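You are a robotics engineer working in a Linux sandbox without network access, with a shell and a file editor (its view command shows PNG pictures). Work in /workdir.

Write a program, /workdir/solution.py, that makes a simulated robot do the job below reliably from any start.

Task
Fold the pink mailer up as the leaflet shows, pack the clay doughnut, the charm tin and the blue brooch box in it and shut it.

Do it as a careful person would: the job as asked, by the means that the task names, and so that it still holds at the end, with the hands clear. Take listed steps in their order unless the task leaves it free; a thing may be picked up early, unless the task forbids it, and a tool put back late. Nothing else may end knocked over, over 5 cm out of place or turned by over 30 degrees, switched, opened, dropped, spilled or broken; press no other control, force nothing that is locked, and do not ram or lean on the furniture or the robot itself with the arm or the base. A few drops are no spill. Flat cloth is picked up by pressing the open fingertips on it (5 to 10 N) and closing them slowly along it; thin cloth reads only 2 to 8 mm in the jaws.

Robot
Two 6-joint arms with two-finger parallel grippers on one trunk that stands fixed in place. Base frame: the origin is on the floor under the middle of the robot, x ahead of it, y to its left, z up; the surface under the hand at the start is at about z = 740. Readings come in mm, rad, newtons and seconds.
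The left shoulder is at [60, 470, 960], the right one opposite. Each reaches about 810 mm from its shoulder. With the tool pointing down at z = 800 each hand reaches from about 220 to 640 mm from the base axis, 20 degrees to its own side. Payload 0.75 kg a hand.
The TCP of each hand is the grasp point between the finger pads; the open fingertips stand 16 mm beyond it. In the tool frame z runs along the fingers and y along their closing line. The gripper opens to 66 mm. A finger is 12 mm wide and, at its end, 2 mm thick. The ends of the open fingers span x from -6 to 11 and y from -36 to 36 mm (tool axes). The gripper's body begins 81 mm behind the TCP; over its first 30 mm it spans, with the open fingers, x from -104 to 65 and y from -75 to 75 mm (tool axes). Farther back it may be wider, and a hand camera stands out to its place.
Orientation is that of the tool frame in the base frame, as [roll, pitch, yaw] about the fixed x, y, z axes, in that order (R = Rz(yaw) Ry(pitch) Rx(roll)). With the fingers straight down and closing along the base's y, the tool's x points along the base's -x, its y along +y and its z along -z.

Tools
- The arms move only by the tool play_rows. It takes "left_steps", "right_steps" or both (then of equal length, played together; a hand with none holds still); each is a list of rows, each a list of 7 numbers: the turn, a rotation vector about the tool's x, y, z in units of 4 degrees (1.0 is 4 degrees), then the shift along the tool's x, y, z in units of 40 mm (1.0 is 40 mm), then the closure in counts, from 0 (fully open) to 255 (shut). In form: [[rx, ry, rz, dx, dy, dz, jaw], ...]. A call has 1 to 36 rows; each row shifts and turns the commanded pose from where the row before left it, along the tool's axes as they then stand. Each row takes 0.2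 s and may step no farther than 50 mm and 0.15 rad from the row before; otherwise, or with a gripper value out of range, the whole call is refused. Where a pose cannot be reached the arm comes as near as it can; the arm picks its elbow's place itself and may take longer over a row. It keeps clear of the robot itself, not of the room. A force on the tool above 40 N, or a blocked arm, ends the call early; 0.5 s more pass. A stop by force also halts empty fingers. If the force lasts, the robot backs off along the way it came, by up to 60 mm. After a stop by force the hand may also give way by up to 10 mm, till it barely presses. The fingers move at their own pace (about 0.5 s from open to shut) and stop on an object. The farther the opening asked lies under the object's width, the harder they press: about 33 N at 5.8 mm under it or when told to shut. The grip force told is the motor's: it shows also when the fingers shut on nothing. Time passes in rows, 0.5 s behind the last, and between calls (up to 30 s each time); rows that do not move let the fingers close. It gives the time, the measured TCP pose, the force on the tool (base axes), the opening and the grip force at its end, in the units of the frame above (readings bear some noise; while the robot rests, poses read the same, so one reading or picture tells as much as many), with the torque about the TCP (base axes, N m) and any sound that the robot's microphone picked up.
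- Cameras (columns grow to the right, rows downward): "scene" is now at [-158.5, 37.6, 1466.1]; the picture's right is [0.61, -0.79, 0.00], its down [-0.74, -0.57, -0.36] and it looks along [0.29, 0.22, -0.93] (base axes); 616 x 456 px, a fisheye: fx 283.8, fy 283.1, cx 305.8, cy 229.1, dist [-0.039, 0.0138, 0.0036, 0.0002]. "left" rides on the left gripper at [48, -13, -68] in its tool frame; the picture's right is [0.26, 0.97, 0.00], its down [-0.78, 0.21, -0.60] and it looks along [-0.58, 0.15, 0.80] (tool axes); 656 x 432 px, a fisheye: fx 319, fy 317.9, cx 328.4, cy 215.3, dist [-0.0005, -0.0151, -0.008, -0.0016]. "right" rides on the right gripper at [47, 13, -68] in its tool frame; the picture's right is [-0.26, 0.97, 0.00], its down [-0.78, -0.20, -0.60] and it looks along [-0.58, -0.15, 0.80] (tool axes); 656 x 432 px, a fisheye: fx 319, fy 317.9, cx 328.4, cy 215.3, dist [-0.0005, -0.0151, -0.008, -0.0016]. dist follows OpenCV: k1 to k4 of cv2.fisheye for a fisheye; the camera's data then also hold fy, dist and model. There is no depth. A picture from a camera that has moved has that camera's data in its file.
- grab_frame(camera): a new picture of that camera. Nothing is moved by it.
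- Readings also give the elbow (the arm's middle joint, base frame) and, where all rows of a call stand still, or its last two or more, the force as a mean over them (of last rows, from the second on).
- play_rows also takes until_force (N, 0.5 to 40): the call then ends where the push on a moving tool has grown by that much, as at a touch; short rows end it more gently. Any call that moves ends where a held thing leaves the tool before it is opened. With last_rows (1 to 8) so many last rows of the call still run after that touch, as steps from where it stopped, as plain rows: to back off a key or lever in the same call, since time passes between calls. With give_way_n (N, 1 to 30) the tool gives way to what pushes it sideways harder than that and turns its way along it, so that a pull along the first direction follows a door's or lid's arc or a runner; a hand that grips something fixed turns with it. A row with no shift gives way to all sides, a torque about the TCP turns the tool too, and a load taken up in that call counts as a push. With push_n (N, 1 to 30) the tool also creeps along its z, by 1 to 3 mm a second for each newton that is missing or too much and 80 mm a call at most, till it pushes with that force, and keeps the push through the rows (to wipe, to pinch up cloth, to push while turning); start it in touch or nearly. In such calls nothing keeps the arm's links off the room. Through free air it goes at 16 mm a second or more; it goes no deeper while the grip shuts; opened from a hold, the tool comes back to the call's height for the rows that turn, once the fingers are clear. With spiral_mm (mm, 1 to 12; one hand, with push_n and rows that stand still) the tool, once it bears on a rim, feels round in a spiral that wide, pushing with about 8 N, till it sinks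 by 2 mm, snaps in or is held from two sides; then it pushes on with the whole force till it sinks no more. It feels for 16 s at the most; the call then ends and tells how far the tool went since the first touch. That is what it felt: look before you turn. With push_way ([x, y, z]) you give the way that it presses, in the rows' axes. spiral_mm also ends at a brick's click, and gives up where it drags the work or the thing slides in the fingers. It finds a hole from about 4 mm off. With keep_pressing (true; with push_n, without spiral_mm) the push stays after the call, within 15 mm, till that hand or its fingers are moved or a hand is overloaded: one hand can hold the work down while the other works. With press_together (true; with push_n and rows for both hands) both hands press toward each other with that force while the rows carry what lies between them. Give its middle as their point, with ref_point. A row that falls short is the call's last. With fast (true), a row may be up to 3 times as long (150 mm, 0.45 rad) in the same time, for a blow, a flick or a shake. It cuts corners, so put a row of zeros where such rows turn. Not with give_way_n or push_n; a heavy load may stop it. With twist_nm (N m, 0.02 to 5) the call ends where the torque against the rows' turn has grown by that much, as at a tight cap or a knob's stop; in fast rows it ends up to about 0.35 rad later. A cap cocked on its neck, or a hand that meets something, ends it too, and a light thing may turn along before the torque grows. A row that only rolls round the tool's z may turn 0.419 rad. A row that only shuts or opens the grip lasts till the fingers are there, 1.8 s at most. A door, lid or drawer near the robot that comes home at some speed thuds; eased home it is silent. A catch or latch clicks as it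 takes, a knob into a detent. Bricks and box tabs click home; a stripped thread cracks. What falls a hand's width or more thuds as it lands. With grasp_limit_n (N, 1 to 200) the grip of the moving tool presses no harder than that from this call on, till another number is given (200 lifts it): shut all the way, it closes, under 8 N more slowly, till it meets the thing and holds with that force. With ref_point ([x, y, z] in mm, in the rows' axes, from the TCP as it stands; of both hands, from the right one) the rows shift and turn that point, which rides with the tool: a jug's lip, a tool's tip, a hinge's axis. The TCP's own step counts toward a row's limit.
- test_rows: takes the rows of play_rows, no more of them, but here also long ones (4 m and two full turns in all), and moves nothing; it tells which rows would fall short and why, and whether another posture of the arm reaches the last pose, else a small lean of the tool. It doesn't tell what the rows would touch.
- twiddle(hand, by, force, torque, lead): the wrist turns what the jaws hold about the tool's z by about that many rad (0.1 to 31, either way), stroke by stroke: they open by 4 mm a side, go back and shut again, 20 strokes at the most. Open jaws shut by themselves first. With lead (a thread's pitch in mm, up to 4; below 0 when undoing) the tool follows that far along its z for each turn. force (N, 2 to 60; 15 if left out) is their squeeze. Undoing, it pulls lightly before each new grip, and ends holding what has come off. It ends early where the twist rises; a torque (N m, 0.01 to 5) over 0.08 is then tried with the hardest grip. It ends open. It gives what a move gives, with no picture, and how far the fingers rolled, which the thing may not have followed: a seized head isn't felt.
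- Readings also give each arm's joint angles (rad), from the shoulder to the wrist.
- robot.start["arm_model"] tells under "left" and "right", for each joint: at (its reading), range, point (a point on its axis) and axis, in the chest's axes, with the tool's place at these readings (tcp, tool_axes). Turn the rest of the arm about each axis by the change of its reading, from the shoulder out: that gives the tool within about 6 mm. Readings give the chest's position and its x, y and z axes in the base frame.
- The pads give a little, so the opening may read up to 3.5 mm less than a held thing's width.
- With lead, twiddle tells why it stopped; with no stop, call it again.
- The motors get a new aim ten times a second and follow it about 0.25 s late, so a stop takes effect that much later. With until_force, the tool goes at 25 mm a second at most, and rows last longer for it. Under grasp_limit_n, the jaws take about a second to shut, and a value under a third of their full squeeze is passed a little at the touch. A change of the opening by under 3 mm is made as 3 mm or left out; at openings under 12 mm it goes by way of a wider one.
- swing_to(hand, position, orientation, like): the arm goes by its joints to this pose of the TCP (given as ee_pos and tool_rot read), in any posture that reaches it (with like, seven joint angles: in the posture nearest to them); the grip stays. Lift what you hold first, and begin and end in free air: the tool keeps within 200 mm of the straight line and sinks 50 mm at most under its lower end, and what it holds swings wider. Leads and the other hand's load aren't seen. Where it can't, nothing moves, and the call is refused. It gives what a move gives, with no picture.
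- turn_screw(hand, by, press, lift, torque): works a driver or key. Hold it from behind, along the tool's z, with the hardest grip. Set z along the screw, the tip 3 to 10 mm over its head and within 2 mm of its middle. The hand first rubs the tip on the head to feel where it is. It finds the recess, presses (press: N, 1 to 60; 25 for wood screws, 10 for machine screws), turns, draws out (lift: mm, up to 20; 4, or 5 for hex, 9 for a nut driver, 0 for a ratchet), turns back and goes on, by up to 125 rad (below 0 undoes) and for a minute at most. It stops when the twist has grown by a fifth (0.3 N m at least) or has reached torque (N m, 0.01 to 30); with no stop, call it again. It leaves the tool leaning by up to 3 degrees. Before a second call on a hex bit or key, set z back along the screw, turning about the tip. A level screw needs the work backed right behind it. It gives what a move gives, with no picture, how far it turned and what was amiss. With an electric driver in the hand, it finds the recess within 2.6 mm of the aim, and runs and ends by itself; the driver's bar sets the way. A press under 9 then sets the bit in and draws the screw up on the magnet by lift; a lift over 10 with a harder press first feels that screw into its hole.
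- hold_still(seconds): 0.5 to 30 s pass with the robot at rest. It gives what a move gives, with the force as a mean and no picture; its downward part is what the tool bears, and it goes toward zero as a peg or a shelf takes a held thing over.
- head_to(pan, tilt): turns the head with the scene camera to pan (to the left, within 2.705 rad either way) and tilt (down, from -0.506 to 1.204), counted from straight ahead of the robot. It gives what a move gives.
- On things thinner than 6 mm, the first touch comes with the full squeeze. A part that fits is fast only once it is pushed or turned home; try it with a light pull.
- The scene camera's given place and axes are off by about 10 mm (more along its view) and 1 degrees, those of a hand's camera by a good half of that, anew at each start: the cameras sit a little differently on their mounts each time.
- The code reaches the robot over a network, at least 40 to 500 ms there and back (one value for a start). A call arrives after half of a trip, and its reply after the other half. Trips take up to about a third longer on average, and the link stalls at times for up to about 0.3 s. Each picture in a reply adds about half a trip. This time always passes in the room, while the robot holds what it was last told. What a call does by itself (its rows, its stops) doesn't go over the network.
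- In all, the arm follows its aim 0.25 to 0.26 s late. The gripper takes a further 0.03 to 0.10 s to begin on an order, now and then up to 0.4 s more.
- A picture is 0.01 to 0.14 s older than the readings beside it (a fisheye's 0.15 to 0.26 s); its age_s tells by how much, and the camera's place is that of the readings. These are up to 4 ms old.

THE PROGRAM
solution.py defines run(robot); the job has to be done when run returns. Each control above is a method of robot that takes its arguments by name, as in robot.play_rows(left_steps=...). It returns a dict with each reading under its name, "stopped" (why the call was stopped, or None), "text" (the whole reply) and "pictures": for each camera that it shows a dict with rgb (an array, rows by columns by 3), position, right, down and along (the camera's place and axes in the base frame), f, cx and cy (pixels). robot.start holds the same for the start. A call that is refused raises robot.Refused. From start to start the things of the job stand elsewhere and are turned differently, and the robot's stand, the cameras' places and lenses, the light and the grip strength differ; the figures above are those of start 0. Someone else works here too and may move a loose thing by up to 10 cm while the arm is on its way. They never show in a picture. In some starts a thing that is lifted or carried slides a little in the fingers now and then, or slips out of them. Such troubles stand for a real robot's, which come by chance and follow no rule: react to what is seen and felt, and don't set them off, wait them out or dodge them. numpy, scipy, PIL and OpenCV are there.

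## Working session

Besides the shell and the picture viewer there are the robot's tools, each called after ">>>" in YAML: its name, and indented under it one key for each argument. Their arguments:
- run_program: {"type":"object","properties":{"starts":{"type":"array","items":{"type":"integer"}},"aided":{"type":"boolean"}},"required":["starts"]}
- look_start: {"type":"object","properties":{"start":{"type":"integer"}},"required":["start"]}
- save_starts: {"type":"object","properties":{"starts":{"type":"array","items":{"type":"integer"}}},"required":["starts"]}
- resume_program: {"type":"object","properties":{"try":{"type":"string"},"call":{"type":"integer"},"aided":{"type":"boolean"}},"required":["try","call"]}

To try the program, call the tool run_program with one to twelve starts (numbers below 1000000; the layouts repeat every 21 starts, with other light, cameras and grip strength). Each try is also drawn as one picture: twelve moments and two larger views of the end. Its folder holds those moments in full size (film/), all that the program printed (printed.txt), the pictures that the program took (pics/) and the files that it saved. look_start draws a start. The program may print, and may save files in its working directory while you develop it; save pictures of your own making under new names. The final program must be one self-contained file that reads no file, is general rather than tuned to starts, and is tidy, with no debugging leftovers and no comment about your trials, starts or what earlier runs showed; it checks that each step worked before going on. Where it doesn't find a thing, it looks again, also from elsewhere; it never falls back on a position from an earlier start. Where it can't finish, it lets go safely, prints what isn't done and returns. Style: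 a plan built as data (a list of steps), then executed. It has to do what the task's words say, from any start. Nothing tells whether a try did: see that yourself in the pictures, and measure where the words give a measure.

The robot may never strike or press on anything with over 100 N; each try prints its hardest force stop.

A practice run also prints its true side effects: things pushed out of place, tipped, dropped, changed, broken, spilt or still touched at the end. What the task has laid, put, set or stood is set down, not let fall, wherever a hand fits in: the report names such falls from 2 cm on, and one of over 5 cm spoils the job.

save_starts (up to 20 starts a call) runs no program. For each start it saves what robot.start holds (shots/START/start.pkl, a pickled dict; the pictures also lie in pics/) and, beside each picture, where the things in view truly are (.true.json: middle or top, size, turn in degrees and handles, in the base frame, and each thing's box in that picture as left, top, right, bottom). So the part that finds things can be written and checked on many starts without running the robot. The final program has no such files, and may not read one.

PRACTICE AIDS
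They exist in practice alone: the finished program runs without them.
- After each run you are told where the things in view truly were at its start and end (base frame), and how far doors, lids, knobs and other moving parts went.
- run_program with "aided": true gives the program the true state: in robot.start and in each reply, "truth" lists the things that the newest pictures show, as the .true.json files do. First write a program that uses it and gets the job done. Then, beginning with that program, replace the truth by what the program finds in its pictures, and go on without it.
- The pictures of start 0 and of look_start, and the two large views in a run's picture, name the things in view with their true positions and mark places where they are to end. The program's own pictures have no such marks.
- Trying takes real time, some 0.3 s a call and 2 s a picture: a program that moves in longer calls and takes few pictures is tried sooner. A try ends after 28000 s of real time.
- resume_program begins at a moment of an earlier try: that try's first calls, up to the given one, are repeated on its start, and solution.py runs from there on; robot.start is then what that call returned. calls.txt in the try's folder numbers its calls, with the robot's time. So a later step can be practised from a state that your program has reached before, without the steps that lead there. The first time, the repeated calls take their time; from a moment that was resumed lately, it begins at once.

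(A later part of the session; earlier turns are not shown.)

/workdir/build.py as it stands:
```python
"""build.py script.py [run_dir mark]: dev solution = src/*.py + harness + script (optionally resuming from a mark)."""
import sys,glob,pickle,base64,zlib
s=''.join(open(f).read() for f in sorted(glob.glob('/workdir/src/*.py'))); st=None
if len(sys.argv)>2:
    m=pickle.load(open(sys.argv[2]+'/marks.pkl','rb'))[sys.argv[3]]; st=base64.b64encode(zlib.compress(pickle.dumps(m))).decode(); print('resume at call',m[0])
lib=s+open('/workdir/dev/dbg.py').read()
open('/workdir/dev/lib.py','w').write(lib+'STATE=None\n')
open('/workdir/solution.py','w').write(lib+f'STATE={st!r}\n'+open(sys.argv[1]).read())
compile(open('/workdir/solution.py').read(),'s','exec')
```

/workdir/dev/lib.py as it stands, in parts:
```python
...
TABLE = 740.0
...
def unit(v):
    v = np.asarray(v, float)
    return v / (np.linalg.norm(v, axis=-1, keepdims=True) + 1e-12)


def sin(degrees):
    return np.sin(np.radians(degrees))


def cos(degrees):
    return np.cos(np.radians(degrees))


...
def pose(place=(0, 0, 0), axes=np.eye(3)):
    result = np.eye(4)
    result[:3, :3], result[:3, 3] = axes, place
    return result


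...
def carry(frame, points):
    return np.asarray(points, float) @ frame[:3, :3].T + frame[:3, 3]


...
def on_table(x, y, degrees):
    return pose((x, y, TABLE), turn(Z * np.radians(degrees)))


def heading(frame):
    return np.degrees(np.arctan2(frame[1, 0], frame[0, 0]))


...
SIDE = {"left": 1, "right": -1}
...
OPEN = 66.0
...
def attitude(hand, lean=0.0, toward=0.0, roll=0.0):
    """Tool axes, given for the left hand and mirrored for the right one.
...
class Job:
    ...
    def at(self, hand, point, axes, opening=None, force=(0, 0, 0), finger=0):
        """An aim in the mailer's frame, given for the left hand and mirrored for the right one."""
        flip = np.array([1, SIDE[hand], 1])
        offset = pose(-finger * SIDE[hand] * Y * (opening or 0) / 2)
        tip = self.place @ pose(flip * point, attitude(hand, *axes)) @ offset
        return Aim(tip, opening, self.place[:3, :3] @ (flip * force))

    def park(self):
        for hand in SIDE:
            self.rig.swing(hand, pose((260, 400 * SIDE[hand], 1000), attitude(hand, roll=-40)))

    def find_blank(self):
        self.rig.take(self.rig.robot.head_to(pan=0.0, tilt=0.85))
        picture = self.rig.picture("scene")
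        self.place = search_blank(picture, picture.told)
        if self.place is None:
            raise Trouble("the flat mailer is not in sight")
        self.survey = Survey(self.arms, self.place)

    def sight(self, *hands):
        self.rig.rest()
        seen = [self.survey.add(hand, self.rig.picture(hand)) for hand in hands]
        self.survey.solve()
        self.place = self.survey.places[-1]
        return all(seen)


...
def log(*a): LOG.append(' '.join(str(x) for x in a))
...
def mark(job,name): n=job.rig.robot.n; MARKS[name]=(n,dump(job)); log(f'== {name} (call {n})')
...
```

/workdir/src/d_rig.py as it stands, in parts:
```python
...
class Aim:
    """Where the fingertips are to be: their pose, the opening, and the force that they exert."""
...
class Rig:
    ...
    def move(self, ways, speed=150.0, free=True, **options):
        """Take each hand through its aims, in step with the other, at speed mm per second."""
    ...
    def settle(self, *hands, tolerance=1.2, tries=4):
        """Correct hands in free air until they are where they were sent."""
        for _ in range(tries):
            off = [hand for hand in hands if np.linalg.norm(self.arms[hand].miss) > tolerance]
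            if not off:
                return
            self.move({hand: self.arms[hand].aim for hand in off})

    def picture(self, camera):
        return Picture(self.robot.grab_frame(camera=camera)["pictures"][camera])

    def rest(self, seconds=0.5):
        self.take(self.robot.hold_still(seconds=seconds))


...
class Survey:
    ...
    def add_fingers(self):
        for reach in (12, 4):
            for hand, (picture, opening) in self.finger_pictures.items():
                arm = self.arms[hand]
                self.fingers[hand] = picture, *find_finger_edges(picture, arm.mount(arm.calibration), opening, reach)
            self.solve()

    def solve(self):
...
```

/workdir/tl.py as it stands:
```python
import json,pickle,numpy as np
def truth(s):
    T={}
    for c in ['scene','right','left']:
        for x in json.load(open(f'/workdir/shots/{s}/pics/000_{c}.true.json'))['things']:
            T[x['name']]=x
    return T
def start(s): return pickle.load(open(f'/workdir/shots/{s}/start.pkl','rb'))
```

```bash
cd /workdir; python3 - <<'EOF'
import sys; sys.path.insert(0,'dev')
from tl import *
from lib import *
for s in range(21):
    t=truth(s); t={k['name']:k for k in (t if isinstance(t,list) else t.values())}
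    o=f'{s:2d}'
    for n in ('pink mailer','clay doughnut','charm tin','blue brooch box'):
        k=t.get(n); o+=f" | {k['centre'][0]:4.0f} {k['centre'][1]:4.0f} {(k['yaw']+90 if n[0]=='p' else k['yaw']):4.0f} {'x'.join(str(int(v)) for v in k['size'])}" if k else ' | -'
    o+=' '+str([(n,k['centre'],k.get('size'),k.get('yaw')) for n,k in t.items() if not n.startswith('pink') and n not in ('clay doughnut','charm tin','blue brooch box')])
    print(o)
R=pickle.load(open('runs/014_start13/rec.pkl','rb')); ims=[]
for n,name,kw,rep in R:
    if kw.get('camera')=='scene':
        p=rep['pictures']['scene']; p['rgb']=cv2.imdecode(p['rgb'],1); ims.append(cv2.resize(p['rgb'][:,:,::-1],None,fx=1.5,fy=1.5,interpolation=cv2.INTER_CUBIC))
cv2.imwrite('/tmp/a.png',np.hstack([ims[0],ims[-1]]))
EOF
```

```text
 0 |  255  162   26 176x113x3 |  548  -24  -55 40x39x18 |  440 -124  -18 44x44x20 |  478  368  169 48x36x20 []
 1 |  271  151   32 176x113x3 |  618 -193   81 40x39x18 |  485 -110    3 44x44x20 |  559  355  -97 48x36x20 []
 2 |  320   81   16 176x113x3 |  543  -78 -145 40x39x18 |  456  -53 -109 44x44x20 |  543  415   47 48x36x20 [('mailer leaflet', [733.0, 189.0, 873.0], [420.0, 193.0, 265.0], -78.0)]
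 3 |  303  159   -6 176x113x3 |  434 -149   62 40x39x18 |  576    1   87 44x44x20 |  511  413  119 48x36x20 []
 4 |  251   25   15 176x113x3 |  471 -120   95 40x39x18 |  536  -97    2 44x44x20 |  314  311   79 48x36x20 []
 5 |  332  218  -20 176x113x3 |  335  -42 -122 40x39x18 |  563 -137   35 44x44x20 |  532  422 -123 48x36x20 []
 6 |  287  189    0 176x113x3 |  476  -88  107 40x39x18 |  467   17    7 44x44x20 |  553  336  100 48x36x20 []
 7 |  321  183   -3 176x113x3 |  599 -123 -114 40x39x18 |  499  -16 -116 44x44x20 |  597  350  179 48x36x20 []
 8 |  352  174    5 176x113x3 |  537 -145  -80 40x39x18 |  496  -37  -91 44x44x20 |  566  388 -146 48x36x20 []
 9 |  318  175  -32 176x113x3 |  576  -44   92 40x39x18 |  383 -178   34 44x44x20 |  552  362  132 48x36x20 []
10 |  427  168   30 176x113x3 |  530 -173   30 40x39x18 |  444 -124  -21 44x44x20 |  444  393 -150 48x36x20 []
11 |  360   47   30 176x113x3 |  622 -142 -169 40x39x18 |  554  -90  -13 44x44x20 |  555  323  102 48x36x20 []
12 |  315   82   11 176x113x3 |  456 -167 -136 40x39x18 |  487  -93   54 44x44x20 |  521  411   59 48x36x20 []
13 |  334   77  -10 176x113x3 |  431 -231   68 40x39x18 |  610 -134 -156 44x44x20 |  458  366  113 48x36x20 []
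14 |  292  147  -12 176x113x3 |  493 -169  -81 40x39x18 |  614  -92 -176 44x44x20 |  521  400   31 48x36x20 []
15 |  356  134    4 176x113x3 |  551 -220  -62 40x39x18 |  616  -73  147 44x44x20 |  564  353  -15 48x36x20 []
16 |  381  203   -1 176x113x3 |  503   37  -39 40x39x18 |  503 -119   15 44x44x20 |  527  375  -19 48x36x20 []
17 |  378  130    1 176x113x3 |  489  -44   99 40x39x18 |  577 -111 -161 44x44x20 |  605  335 -156 48x36x20 []
18 |  329  188   10 176x113x3 |  561   81  -78 40x39x18 |  386  -93  -69 44x44x20 |  528  442   80 48x36x20 []
19 |  290   93    7 176x113x3 |  604 -115 -112 40x39x18 |  580   18    9 44x44x20 |  508  323  117 48x36x20 []
20 |  327  283  -13 176x113x3 |  481 -114   54 40x39x18 |  531   19  -35 44x44x20 |  550  101  -83 48x36x20 []
```

View /tmp/a.png

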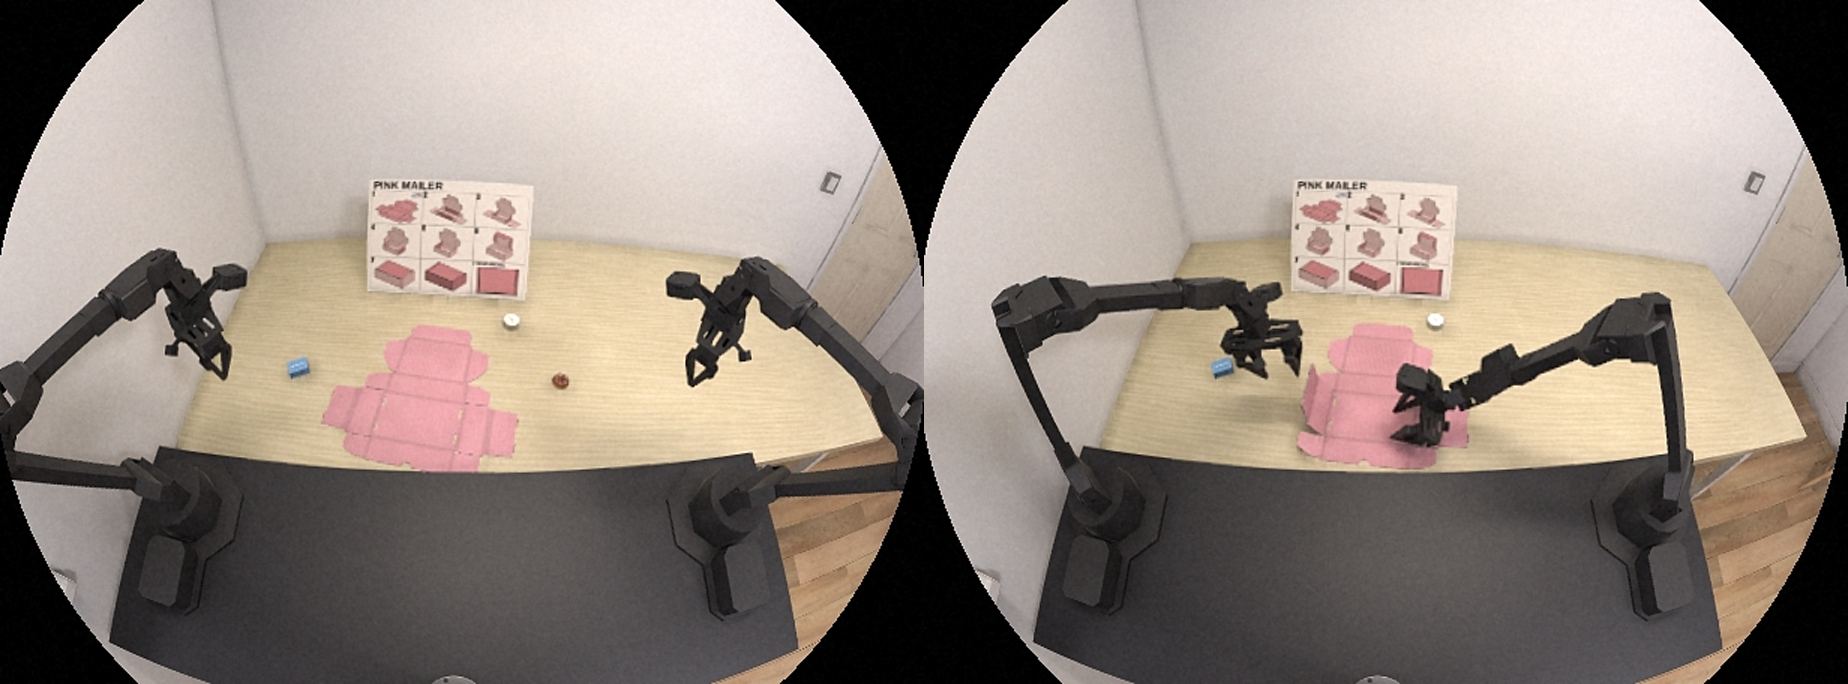

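View /workdir/runs/014_start13/film.png

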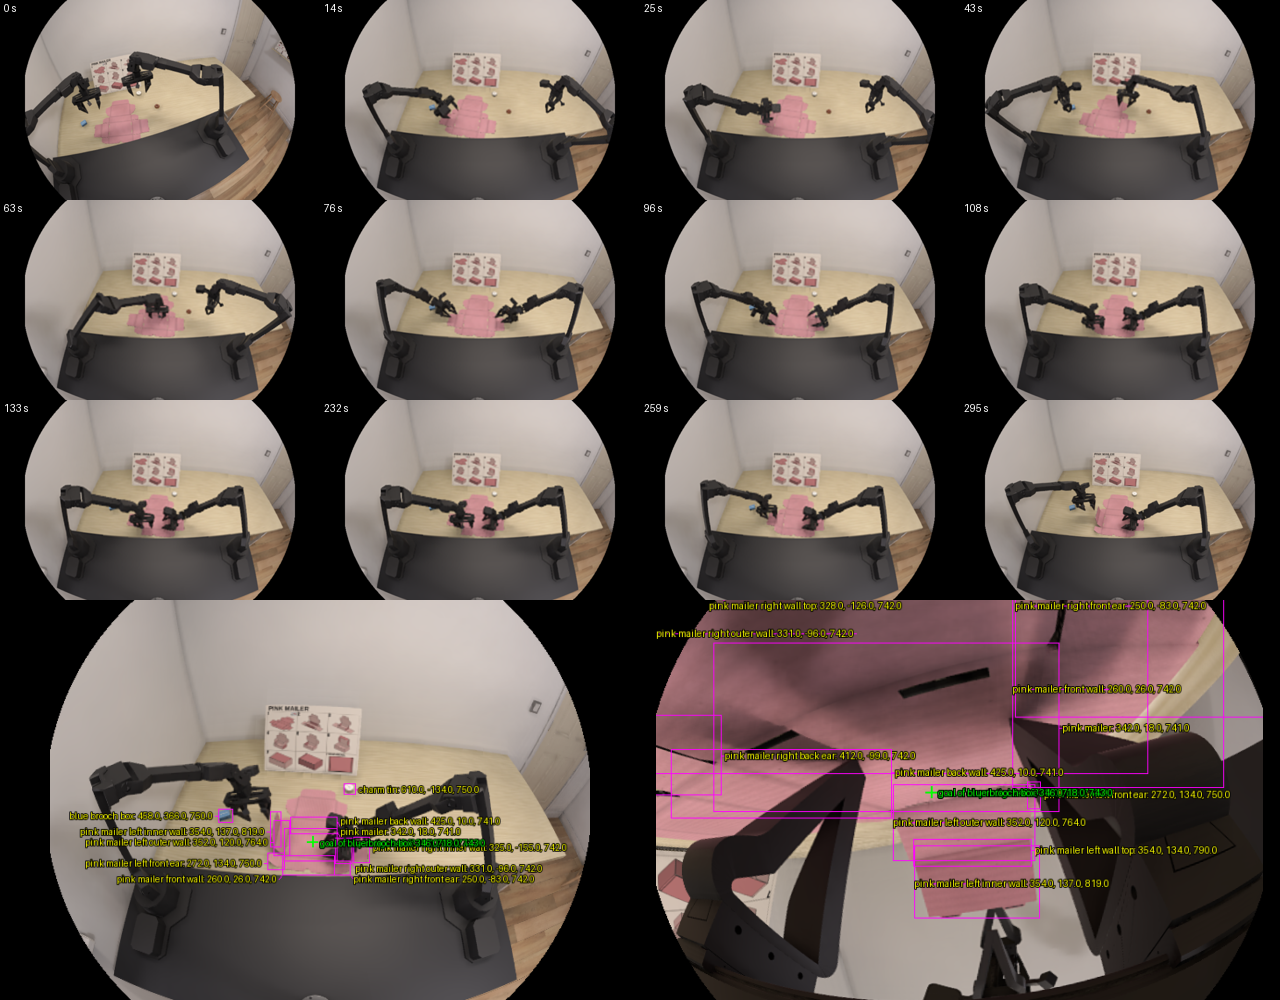

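```bash
cd /workdir; cat > dev/s1.py <<'EOF'
def slide(job,goal,spots):
    rig=job.rig; start=job.place
    def A(h,place,z,f=(0,0,0)):
        p=carry(place,(*spots[h],z)); b=np.degrees(np.arctan2(p[1]*SIDE[h]-470,p[0]-60))
        return Aim(pose(p,attitude(h,35,b,b)),0,f)
    rig.move({h:[A(h,start,70),A(h,start,20)] for h in SIDE})
    rig.move({h:[A(h,start,7),A(h,start,7,(0,0,-5))] for h in SIDE},30,False)
    ps=[on_table(*(start[:2,3]+t*(goal-start)[:2,3]),heading(start)+t*(heading(goal)-heading(start))) for t in np.linspace(0,1,7)]
    def drag(h,a,b): return 2.0*unit(carry(b,(*spots[h],0))-carry(a,(*spots[h],0)))-5*Z
    rig.move({h:[A(h,b,7,drag(h,a,b)) for a,b in zip(ps,ps[1:])] for h in SIDE},50,False)
    rig.move({h:[A(h,goal,7),A(h,goal,50)] for h in SIDE},50)
    job.place=goal
def setup(job):
    rig=job.rig
    job.park(); job.find_blank(); log(job.place[:3,3],heading(job.place))
    for h in SIDE:
        for p,a in (((20,70,190),(0,0,-60)),((0,80,110),(30,-90,-150)),((60,60,110),(25,-130,-20)),((30,90,90),(35,-30,-90))):
            y=np.clip(job.place[1,3]*SIDE[h]+p[1],30,400)*SIDE[h]
            rig.move({h:Aim(pose((max(job.place[0,3],300)+p[0],y,TABLE+p[2]),attitude(h,*a)),OPEN)})
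            log(job.sight(h),job.arms[h].calibration,job.place[:3,3],heading(job.place))
        rig.move({h:Aim(pose((300,(400 if h=='left' else 100)*SIDE[h],930),attitude(h,0,0,-60)))})
    job.survey.add_fingers(); job.place=job.survey.places[-1]
    slide(job,on_table(350,0,40),{'left':(130,60),'right':(0,-120)})
    job.survey.places.append(job.place)
    for p,a in (((370,150,150),(10,-90,-90)),((350,150,70),(45,-90,0))):
        rig.move({h:Aim(pose((p[0],p[1]*SIDE[h],TABLE+p[2]),attitude(h,*a)),OPEN) for h in SIDE})
        log(job.sight(*SIDE),job.place[:3,3],heading(job.place),job.survey.solve())
    for h in SIDE: log('cal',job.arms[h].calibration)
    rig.picture('scene'); rig.rest()
    mark(job,'flat')
EOF
cat dev/s1.py > dev/s8.py; cat >> dev/s8.py <<'EOF'
def script(job):
    setup(job)
    rig=job.rig; h,o='right','left'; ao=(40,-130,-130); S=rig.robot
    A=lambda x,z,f=(0,0,0),lean=8:job.at(h,(x,35,z),(lean,0,-90),66,f,-1)
    rig.move({o:job.at(o,(35,0,30),ao,60),h:A(-116,50)})
    rig.move({o:[job.at(o,(35,0,7),ao),job.at(o,(35,0,7),ao,force=(0,0,-14))]},25,False)
    e=-109.5; c=-56.5; r=53
    def edge(top,lean,push,speed):
        B=lambda x,z,f=(0,0,0):A(x,z,f,lean)
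        E=lambda a:B(c-r*cos(a)-1.5*sin(a),2.5+r*sin(a)-1.5*cos(a),(push*cos(a),0,-push*sin(a)))
        rig.move({h:B(e-6,10)},60); rig.settle(h,tolerance=2)
        rig.move({h:B(e-4,1)},20,False)
        rig.move({h:[B(e,-3,(push,0,0)),B(e,1.5,(push,0,0))]},6,False)
        rig.move({h:[E(t) for t in np.arange(5,top+1,5)]},speed,False)
        log('RES',lean,push,speed,S.folds['front'])
        return E,B
    rig.picture(h)
    for lean,push,speed in ((8,3,25),(8,6,25),(20,3,25),(20,6,25),(35,6,25),(8,4.5,10)):
        E,B=edge(20,lean,push,speed)
        rig.move({h:B(e-10,18)},60,False)
    for k in range(3):
        E,B=edge(60,8,6,30)
        rig.move({h:B(e-10,45)},60,False); log('REST60',S.folds['front'])
        if S.folds['front']>10: break
    rig.picture(h); rig.picture(o)
    P=lambda a,r=44:job.at(h,(c-r*cos(a)-4*sin(a),35,1.5+r*sin(a)-4*cos(a)),(35,np.interp(a,(60,130),(0,-60)),-90),0)
    rig.move({h:[P(15,70),P(15)]},60)
    rig.move({h:[P(t) for t in np.arange(20,161,10)]},60,False); log('MAX',S.folds['front']); rig.rest(10); log('MAX',S.folds['front'])
    rig.move({h:[P(t) for t in np.arange(150,59,-15)]},60,False); log('REST',S.folds['front'])
    Q=lambda a,z=32,r=40:job.at(h,(c+r*sin(a),85+r*cos(a),z),(10,-90,-90),0)
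    rig.move({h:[P(60,90),Q(45,85),Q(45)]}); rig.picture(h)
    for a in (-15,-30,-45,-60): rig.move({h:[Q(a+15),Q(a)]},60,False); log('NEG',a,S.folds.get('right front ear'),S.folds['front'])
    rig.move({h:[Q(-30),Q(0),Q(30),Q(30,100)]},80,False); log('NEGREST',S.folds.get('right front ear'),S.folds['front'])
    rig.picture(h); rig.picture(o); rig.picture('scene')
EOF
python3 build.py dev/s8.py
```

```text
(no output)
```

>>> run_program:
  starts: [13,15,7,19]
  aided: true

```text
start 13: the program ran to its end; ended at 214 s after 137 calls; force stops 0; side effects: mailer is still touched; mailer back is still touched; picture: runs/015_start13/film.png
truly, at the start (base frame, mm): pink mailer middle [334.0, 77.0, 741.0], turned -100.0 degrees; clay doughnut middle [431.0, -231.0, 749.0], turned 68.0 degrees; pink mailer inside top [338.0, 76.0, 743.0], turned -100.0 degrees; charm tin middle [610.0, -134.0, 750.0], turned -156.0 degrees; blue brooch box middle [458.0, 366.0, 750.0], turned 113.0 degrees; pink mailer left outer wall middle [354.0, 190.0, 741.0], turned to -0.0 degrees (shut 90.0, open 0.0); pink mailer left front ear middle [272.0, 198.0, 741.0], turned to -0.0 degrees (shut 90.0, open 0.0); pink mailer right inner wall middle [305.0, -95.0, 741.0], turned to 0.0 degrees (shut 90.0, open 0.0); pink mailer right wall top middle [310.0, -66.0, 741.0], turned to 0.0 degrees (shut 90.0, open 0.0); pink mailer left wall top middle [359.0, 219.0, 741.0], turned to 0.0 degrees (shut 90.0, open 0.0); pink mailer right outer wall middle [315.0, -37.0, 741.0], turned to -0.0 degrees (shut 90.0, open 0.0); pink mailer right back ear middle [396.0, -45.0, 741.0], turned to 0.0 degrees (shut 90.0, open 0.0); pink mailer front wall middle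 [253.0, 91.0, 741.0], turned to 0.0 degrees (shut 90.0, open 0.0); pink mailer left inner wall middle [364.0, 248.0, 741.0], turned to 0.0 degrees (shut 90.0, open 0.0); pink mailer left back ear middle [433.0, 171.0, 741.0], turned to 0.0 degrees (shut 90.0, open 0.0); pink mailer back wall middle [416.0, 63.0, 741.0], turned to -0.0 degrees (shut 90.0, open 0.0)
truly, at the end (base frame, mm): pink mailer middle [349.0, 31.0, 741.0], turned -66.0 degrees; clay doughnut middle [431.0, -231.0, 749.0], turned 68.0 degrees; pink mailer inside top [352.0, 32.0, 743.0], turned -66.0 degrees; charm tin middle [610.0, -134.0, 750.0], turned -156.0 degrees; blue brooch box middle [458.0, 366.0, 750.0], turned 113.0 degrees; pink mailer back wall middle [424.0, 65.0, 741.0], turned to -0.0 degrees (shut 90.0, open 0.0); pink mailer left back ear middle [378.0, 164.0, 742.0], turned to 0.1 degrees (shut 90.0, open 0.0); pink mailer left outer wall middle [301.0, 135.0, 742.0], turned to 0.1 degrees (shut 90.0, open 0.0); pink mailer right back ear middle [468.0, -36.0, 742.0], turned to 0.0 degrees (shut 90.0, open 0.0); pink mailer front wall middle [273.0, -3.0, 741.0], turned to -0.0 degrees (shut 90.0, open 0.0); pink mailer lid middle [499.0, 98.0, 741.0], turned to 0.0 degrees (shut 90.0, open 0.0); pink mailer right outer wall middle [396.0, -74.0, 742.0], turned to 0.0 degrees (shut 90.0, open 0.0); pink mailer left wall top middle [289.0, 163.0, 742.0], turned to -0.0 degrees (shut 90.0, open 0.0); pink mailer right wall top middle [408.0, -101.0, 742.0], turned to -0.1 degrees (shut 90.0, open 0.0); pink mailer left lid wing middle [460.0, 187.0, 742.0], turned to 0.1 degrees (shut 90.0, open 0.0); pink mailer right inner wall middle [421.0, -128.0, 742.0], turned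 to 0.1 degrees (shut 90.0, open 0.0)
truly, parts that move: pink mailer left outer wall turns from 90 (shut) to 0 (open) degrees: -0 at the start, -0 to 0.1 on the way, 0.1 at the end; pink mailer left front ear turns from 90 (shut) to 0 (open) degrees: -0 at the start, -0 to -0 on the way, 0 at the end; pink mailer right inner wall turns from 90 (shut) to 0 (open) degrees: 0 at the start, 0 to 0.1 on the way, 0.1 at the end; pink mailer right wall top turns from 90 (shut) to 0 (open) degrees: 0 at the start, -0.1 to 0.1 on the way, -0.1 at the end; pink mailer left wall top turns from 90 (shut) to 0 (open) degrees: 0 at the start, 0 to 0 on the way, -0 at the end; pink mailer right outer wall turns from 90 (shut) to 0 (open) degrees: -0 at the start, -0 to 0.1 on the way, 0 at the end; pink mailer right back ear turns from 90 (shut) to 0 (open) degrees: 0 at the start, 0 to 0.1 on the way, 0 at the end; pink mailer front wall turns from 90 (shut) to 0 (open) degrees: 0 at the start, 0 to 0.5 on the way, -0 at the end

start 15: the program ran to its end; ended at 214 s after 127 calls; force stops 0; side effects: mailer is still touched; mailer back is still touched; picture: runs/015_start15/film.png
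truly, at the start (base frame, mm): pink mailer middle [356.0, 134.0, 741.0], turned -86.0 degrees; clay doughnut middle [551.0, -220.0, 749.0], turned -62.0 degrees; pink mailer inside top [360.0, 134.0, 743.0], turned -86.0 degrees; charm tin middle [616.0, -73.0, 750.0], turned 147.0 degrees; blue brooch box middle [564.0, 353.0, 750.0], turned -15.0 degrees; pink mailer right inner wall middle [367.0, -40.0, 741.0], turned to 0.0 degrees (shut 90.0, open 0.0); pink mailer right wall top middle [365.0, -11.0, 741.0], turned to 0.0 degrees (shut 90.0, open 0.0); pink mailer right outer wall middle [363.0, 19.0, 741.0], turned to -0.0 degrees (shut 90.0, open 0.0); pink mailer right front ear middle [281.0, 19.0, 741.0], turned to -0.0 degrees (shut 90.0, open 0.0); pink mailer right back ear middle [444.0, 30.0, 741.0], turned to 0.0 degrees (shut 90.0, open 0.0); pink mailer front wall middle [273.0, 128.0, 741.0], turned to 0.0 degrees (shut 90.0, open 0.0); pink mailer left front ear middle [267.0, 238.0, 741.0], turned to -0.0 degrees (shut 90.0, open 0.0); pink mailer left outer wall middle [348.0, 248.0, 741.0], turned to -0.0 degrees (shut 90.0, open 0.0); pink mailer left wall top middle [346.0, 278.0, 741.0], turned to 0.0 degrees (shut 90.0, open 0.0); pink mailer right lid wing middle [527.0, 48.0, 741.0], turned to 0.0 degrees (shut 90.0, open 0.0); pink mailer back wall middle [439.0, 139.0, 741.0], turned to -0.0 degrees (shut 90.0, open 0.0)
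truly, at the end (base frame, mm): pink mailer middle [349.0, 28.0, 741.0], turned -58.0 degrees; clay doughnut middle [551.0, -220.0, 749.0], turned -62.0 degrees; pink mailer inside top [352.0, 31.0, 743.0], turned -58.0 degrees; charm tin middle [616.0, -73.0, 750.0], turned 147.0 degrees; pink mailer back wall middle [419.0, 72.0, 741.0], turned to -0.0 degrees (shut 90.0, open 0.0); pink mailer left back ear middle [361.0, 165.0, 742.0], turned to 0.1 degrees (shut 90.0, open 0.0); pink mailer left outer wall middle [288.0, 126.0, 742.0], turned to 0.1 degrees (shut 90.0, open 0.0); pink mailer right outer wall middle [409.0, -70.0, 742.0], turned to 0.0 degrees (shut 90.0, open 0.0); pink mailer front wall middle [278.0, -15.0, 742.0], turned to 0.3 degrees (shut 90.0, open 0.0); pink mailer right back ear middle [476.0, -22.0, 742.0], turned to 0.0 degrees (shut 90.0, open 0.0); pink mailer right wall top middle [424.0, -95.0, 742.0], turned to -0.1 degrees (shut 90.0, open 0.0); pink mailer lid middle [489.0, 114.0, 741.0], turned to 0.0 degrees (shut 90.0, open 0.0); pink mailer right front ear middle [336.0, -108.0, 742.0], turned to 0.0 degrees (shut 90.0, open 0.0); pink mailer right inner wall middle [440.0, -120.0, 742.0], turned to 0.1 degrees (shut 90.0, open 0.0); pink mailer left wall top middle [273.0, 152.0, 742.0], turned to 0.0 degrees (shut 90.0, open 0.0); pink mailer left lid wing middle [439.0, 197.0, 742.0], turned to 0.1 degrees (shut 90.0, open 0.0)
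truly, parts that move: pink mailer right inner wall turns from 90 (shut) to 0 (open) degrees: 0 at the start, 0 to 0.1 on the way, 0.1 at the end; pink mailer right wall top turns from 90 (shut) to 0 (open) degrees: 0 at the start, -0.1 to 0 on the way, -0.1 at the end; pink mailer right outer wall turns from 90 (shut) to 0 (open) degrees: -0 at the start, -0 to 0.1 on the way, 0 at the end; pink mailer right front ear turns from 90 (shut) to 0 (open) degrees: -0 at the start, -0 to -0 on the way, 0 at the end; pink mailer right back ear turns from 90 (shut) to 0 (open) degrees: 0 at the start, 0 to 0 on the way, 0 at the end; pink mailer front wall turns from 90 (shut) to 0 (open) degrees: 0 at the start, 0 to 2.3 on the way, 0.3 at the end; pink mailer left front ear turns from 90 (shut) to 0 (open) degrees: -0 at the start, -0 to -0 on the way, 0 at the end; pink mailer left outer wall turns from 90 (shut) to 0 (open) degrees: -0 at the start, -0 to 0.1 on the way, 0.1 at the end

start 7: the program ran to its end; ended at 222 s after 136 calls; force stops 0; side effects: mailer is still touched; picture: runs/015_start7/film.png
truly, at the start (base frame, mm): pink mailer middle [321.0, 183.0, 741.0], turned -93.0 degrees; clay doughnut middle [599.0, -123.0, 749.0], turned -114.0 degrees; pink mailer inside top [325.0, 183.0, 743.0], turned -93.0 degrees; charm tin middle [499.0, -16.0, 750.0], turned -116.0 degrees; blue brooch box middle [597.0, 350.0, 750.0], turned 179.0 degrees; pink mailer left back ear middle [408.0, 288.0, 741.0], turned to 0.0 degrees (shut 90.0, open 0.0); pink mailer left lid wing middle [491.0, 270.0, 741.0], turned to 0.0 degrees (shut 90.0, open 0.0); pink mailer left wall top middle [329.0, 328.0, 741.0], turned to 0.0 degrees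 (shut 90.0, open 0.0); pink mailer left inner wall middle [330.0, 357.0, 741.0], turned to 0.0 degrees (shut 90.0, open 0.0); pink mailer left outer wall middle [327.0, 298.0, 741.0], turned to -0.0 degrees (shut 90.0, open 0.0); pink mailer back wall middle [404.0, 179.0, 741.0], turned to -0.0 degrees (shut 90.0, open 0.0); pink mailer lid middle [485.0, 174.0, 741.0], turned to -0.0 degrees (shut 90.0, open 0.0); pink mailer right inner wall middle [311.0, 9.0, 741.0], turned to 0.0 degrees (shut 90.0, open 0.0); pink mailer right wall top middle [313.0, 38.0, 741.0], turned to 0.0 degrees (shut 90.0, open 0.0); pink mailer right outer wall middle [314.0, 68.0, 741.0], turned to -0.0 degrees (shut 90.0, open 0.0); pink mailer left front ear middle [245.0, 297.0, 741.0], turned to -0.0 degrees (shut 90.0, open 0.0)
truly, at the end (base frame, mm): pink mailer middle [329.0, 44.0, 742.0], turned -62.0 degrees; clay doughnut middle [599.0, -123.0, 749.0], turned -114.0 degrees; pink mailer inside top [333.0, 46.0, 743.0], turned -62.0 degrees; charm tin middle [499.0, -16.0, 750.0], turned -116.0 degrees; blue brooch box middle [597.0, 350.0, 750.0], turned 179.0 degrees; pink mailer back wall middle [403.0, 83.0, 741.0], turned to -0.0 degrees (shut 90.0, open 0.0); pink mailer left outer wall middle [275.0, 145.0, 742.0], turned to 0.3 degrees (shut 90.0, open 0.0); pink mailer left back ear middle [350.0, 179.0, 742.0], turned to 0.1 degrees (shut 90.0, open 0.0); pink mailer front wall middle [256.0, 5.0, 742.0], turned to 0.1 degrees (shut 90.0, open 0.0); pink mailer right outer wall middle [383.0, -58.0, 742.0], turned to 0.4 degrees (shut 90.0, open 0.0); pink mailer right back ear middle [453.0, -15.0, 742.0], turned to 0.1 degrees (shut 90.0, open 0.0); pink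 mailer lid middle [474.0, 121.0, 742.0], turned to 0.3 degrees (shut 90.0, open 0.0); pink mailer right wall top middle [397.0, -84.0, 742.0], turned to -0.1 degrees (shut 90.0, open 0.0); pink mailer left wall top middle [261.0, 172.0, 742.0], turned to -0.0 degrees (shut 90.0, open 0.0); pink mailer right inner wall middle [411.0, -110.0, 742.0], turned to 0.1 degrees (shut 90.0, open 0.0); pink mailer left front ear middle [206.0, 102.0, 742.0], turned to -0.0 degrees (shut 90.0, open 0.0)
truly, parts that move: pink mailer left back ear turns from 90 (shut) to 0 (open) degrees: 0 at the start, 0 to 0.1 on the way, 0.1 at the end; pink mailer left lid wing turns from 90 (shut) to 0 (open) degrees: 0 at the start, 0 to 0.1 on the way, 0.1 at the end; pink mailer left wall top turns from 90 (shut) to 0 (open) degrees: 0 at the start, 0 to 0 on the way, -0 at the end; pink mailer left inner wall turns from 90 (shut) to 0 (open) degrees: 0 at the start, 0 to 0 on the way, 0 at the end; pink mailer left outer wall turns from 90 (shut) to 0 (open) degrees: -0 at the start, -0 to 0.5 on the way, 0.3 at the end; pink mailer back wall turns from 90 (shut) to 0 (open) degrees: -0 at the start, -0 to 3 on the way, -0 at the end; pink mailer lid turns from 90 (shut) to 0 (open) degrees: -0 at the start, -0 to 0.3 on the way, 0.3 at the end; pink mailer right inner wall turns from 90 (shut) to 0 (open) degrees: 0 at the start, 0 to 0.1 on the way, 0.1 at the end

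start 19: the program ran to its end; ended at 224 s after 125 calls; force stops 0; side effects: mailer is still touched; mailer back is still touched; picture: runs/015_start19/film.png
truly, at the start (base frame, mm): pink mailer middle [290.0, 93.0, 741.0], turned -83.0 degrees; clay doughnut middle [604.0, -115.0, 749.0], turned -112.0 degrees; pink mailer inside top [294.0, 93.0, 743.0], turned -83.0 degrees; charm tin middle [580.0, 18.0, 750.0], turned 9.0 degrees; blue brooch box middle [508.0, 323.0, 750.0], turned 117.0 degrees; pink mailer right wall top middle [308.0, -51.0, 741.0], turned to 0.0 degrees (shut 90.0, open 0.0); pink mailer right inner wall middle [311.0, -80.0, 741.0], turned to 0.0 degrees (shut 90.0, open 0.0); pink mailer right outer wall middle [304.0, -21.0, 741.0], turned to -0.0 degrees (shut 90.0, open 0.0); pink mailer right back ear middle [385.0, -6.0, 741.0], turned to 0.0 degrees (shut 90.0, open 0.0); pink mailer right front ear middle [222.0, -26.0, 741.0], turned to -0.0 degrees (shut 90.0, open 0.0); pink mailer right lid wing middle [466.0, 18.0, 741.0], turned to 0.0 degrees (shut 90.0, open 0.0); pink mailer back wall middle [373.0, 103.0, 741.0], turned to -0.0 degrees (shut 90.0, open 0.0); pink mailer lid middle [453.0, 113.0, 741.0], turned to -0.0 degrees (shut 90.0, open 0.0); pink mailer front wall middle [208.0, 83.0, 741.0], turned to 0.0 degrees (shut 90.0, open 0.0); pink mailer left lid wing middle [443.0, 209.0, 741.0], turned to 0.0 degrees (shut 90.0, open 0.0); pink mailer left back ear middle [358.0, 212.0, 741.0], turned to 0.0 degrees (shut 90.0, open 0.0)
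truly, at the end (base frame, mm): pink mailer middle [347.0, 23.0, 741.0], turned -57.0 degrees; clay doughnut middle [604.0, -115.0, 749.0], turned -112.0 degrees; pink mailer inside top [351.0, 25.0, 743.0], turned -57.0 degrees; charm tin middle [595.0, 16.0, 750.0], turned 3.0 degrees; blue brooch box middle [508.0, 323.0, 750.0], turned 117.0 degrees; pink mailer back wall middle [417.0, 69.0, 741.0], turned to -0.0 degrees (shut 90.0, open 0.0); pink mailer left back ear middle [356.0, 160.0, 742.0], turned to 0.1 degrees (shut 90.0, open 0.0); pink mailer left outer wall middle [285.0, 119.0, 742.0], turned to 0.1 degrees (shut 90.0, open 0.0); pink mailer front wall middle [278.0, -22.0, 742.0], turned to 1.2 degrees (shut 90.0, open 0.0); pink mailer right back ear middle [476.0, -24.0, 742.0], turned to 0.0 degrees (shut 90.0, open 0.0); pink mailer right outer wall middle [410.0, -73.0, 742.0], turned to 0.1 degrees (shut 90.0, open 0.0); pink mailer lid middle [485.0, 113.0, 741.0], turned to 0.0 degrees (shut 90.0, open 0.0); pink mailer left wall top middle [268.0, 144.0, 742.0], turned to -0.0 degrees (shut 90.0, open 0.0); pink mailer right wall top middle [427.0, -98.0, 742.0], turned to -0.0 degrees (shut 90.0, open 0.0); pink mailer left lid wing middle [433.0, 194.0, 742.0], turned to 0.1 degrees (shut 90.0, open 0.0); pink mailer right inner wall middle [443.0, -123.0, 742.0], turned to 0.0 degrees (shut 90.0, open 0.0)
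truly, parts that move: pink mailer right wall top turns from 90 (shut) to 0 (open) degrees: 0 at the start, 0 to 0.1 on the way, -0 at the end; pink mailer right inner wall turns from 90 (shut) to 0 (open) degrees: 0 at the start, 0 to 0 on the way, 0 at the end; pink mailer right outer wall turns from 90 (shut) to 0 (open) degrees: -0 at the start, -0 to 0.1 on the way, 0.1 at the end; pink mailer right back ear turns from 90 (shut) to 0 (open) degrees: 0 at the start, 0 to 0 on the way, 0 at the end; pink mailer right front ear turns from 90 (shut) to 0 (open) degrees: -0 at the start, -0 to -0 on the way, 0 at the end; pink mailer right lid wing turns from 90 (shut) to 0 (open) degrees: 0 at the start, 0 to 0 on the way, 0 at the end; pink mailer back wall turns from 90 (shut) to 0 (open) degrees: -0 at the start, -0 to -0 on the way, -0 at the end; pink mailer lid turns from 90 (shut) to 0 (open) degrees: -0 at the start, -0 to -0 on the way, 0 at the end
```

```bash
cd /workdir; for s in 13 15 7 19; do echo "## $s"; grep -E '^(RES|MAX|NEG|cal|False|==|real|.*Trouble|.*Error)' runs/015_start$s/log.txt | cut -c1-120 | tr '\n' ';'; echo; grep -B4 '== flat' runs/015_start$s/log.txt | sed -n '1p;4p'; done
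```

```text
## 13
cal [ 10.3  -4.9  10.8 -23.5  16.5 -90.2   1.7  -0.4  -0.3   8.2  -0.   -3.2  -5.9  -6.9   0.5];cal [ -3.4  -8.8  11.2  13.2   1.5 -43.8  -1.7   0.4   0.3   1.1   7.5 -15.1   0.4  14.4  -1.2];== flat (call 44);RES 8 3 25 0.3;RES 8 6 25 0.2;RES 20 3 25 0.2;RES 20 6 25 0.2;RES 35 6 25 0.2;RES 8 4.5 10 0.2;RES 8 6 30 0.2;REST60 0.2;RES 8 6 30 0.2;REST60 0.2;RES 8 6 30 -0.0;REST60 -0.0;MAX -0.0;MAX -0.0;REST -0.0;NEG -15 0.0 -0.0;NEG -30 0.0 -0.0;NEG -45 0.0 -0.0;NEG -60 0.0 -0.0;NEGREST 0.0 -0.0;== end (call 137);real 323 cpu 7;
True [337.6  32.2 740. ] 22.75407828507407 0.47684468602901947
44 t77 M[342, 32, 742]a23  
## 15
cal [  8.   -2.6  11.5 -15.4   3.9  20.    5.   -1.2   1.   -0.3   4.1  -2.3  -7.5   5.2  -6.3];cal [ 10.9   7.7  -6.8 -47.2 -23.2  -0.4  -5.    1.2   0.1   0.8   4.8  -1.3   5.7  -3.5   3.2];== flat (call 44);RES 8 3 25 0.6;RES 8 6 25 0.0;RES 20 3 25 0.2;RES 20 6 25 0.5;RES 35 6 25 0.5;RES 8 4.5 10 0.5;RES 8 6 30 0.4;REST60 0.4;RES 8 6 30 0.5;REST60 0.5;RES 8 6 30 0.3;REST60 0.3;MAX 0.3;MAX 0.3;REST 0.3;NEG -15 0.0 0.3;NEG -30 0.0 0.3;NEG -45 0.0 0.3;NEG -60 0.0 0.3;NEGREST 0.0 0.3;== end (call 127);real 319 cpu 7;
True [344.7  26.7 740. ] 30.085616112978414 0.48667713248480654
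44 t79 M[343, 28, 742]a30  
## 7
cal [  1.4  -0.   -7.1 -58.4 -12.7  48.2   2.9  -0.2  -0.8   5.5   1.7  -0.3  -4.1   3.2   5.5];cal [  9.6  -0.6   3.7 -73.8   6.1  -1.   -2.9   0.2  -0.4   0.9   9.2  -5.2  -4.4   1.2   2.9];== flat (call 44);RES 8 3 25 6.9;RES 8 6 25 7.7;RES 20 3 25 0.2;RES 20 6 25 0.2;RES 35 6 25 0.2;RES 8 4.5 10 0.2;RES 8 6 30 0.2;REST60 0.2;RES 8 6 30 -0.0;REST60 -0.0;RES 8 6 30 0.1;REST60 0.1;MAX 0.1;MAX 0.1;REST 0.1;NEG -15 -0.0 0.1;NEG -30 -0.0 0.1;NEG -45 -0.0 0.1;NEG -60 -0.0 0.1;NEGREST -0.0 0.1;== end (call 136);real 313 cpu 7;
True [324.   34.2 740. ] 26.885457998171557 0.4658068150578099
44 t81 M[323, 42, 742]a28  
## 19
cal [  3.6  -4.7   9.1  -8.5  -6.9  56.3  -1.3  -0.9   0.1  -0.2   3.2  -8.7 -15.    0.5  -9.7];cal [ -8.9  -3.5   8.9  13.1  16.8 -95.6   1.3   0.9  -0.2  -2.1   0.3   4.7   3.4  -2.6   4.3];== flat (call 44);RES 8 3 25 0.2;RES 8 6 25 0.1;RES 20 3 25 0.0;RES 20 6 25 1.3;RES 35 6 25 1.3;RES 8 4.5 10 1.3;RES 8 6 30 1.3;REST60 1.3;RES 8 6 30 1.3;REST60 1.3;RES 8 6 30 1.2;REST60 1.2;MAX 1.2;MAX 1.2;REST 1.2;NEG -15 0.0 1.2;NEG -30 0.0 1.2;NEG -45 0.0 1.2;NEG -60 0.0 1.2;NEGREST 0.0 1.2;== end (call 125);real 350 cpu 7;
True [339.   22.3 740. ] 31.865783191364493 0.47607145084996216
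44 t84 M[342, 23, 742]a32  
```

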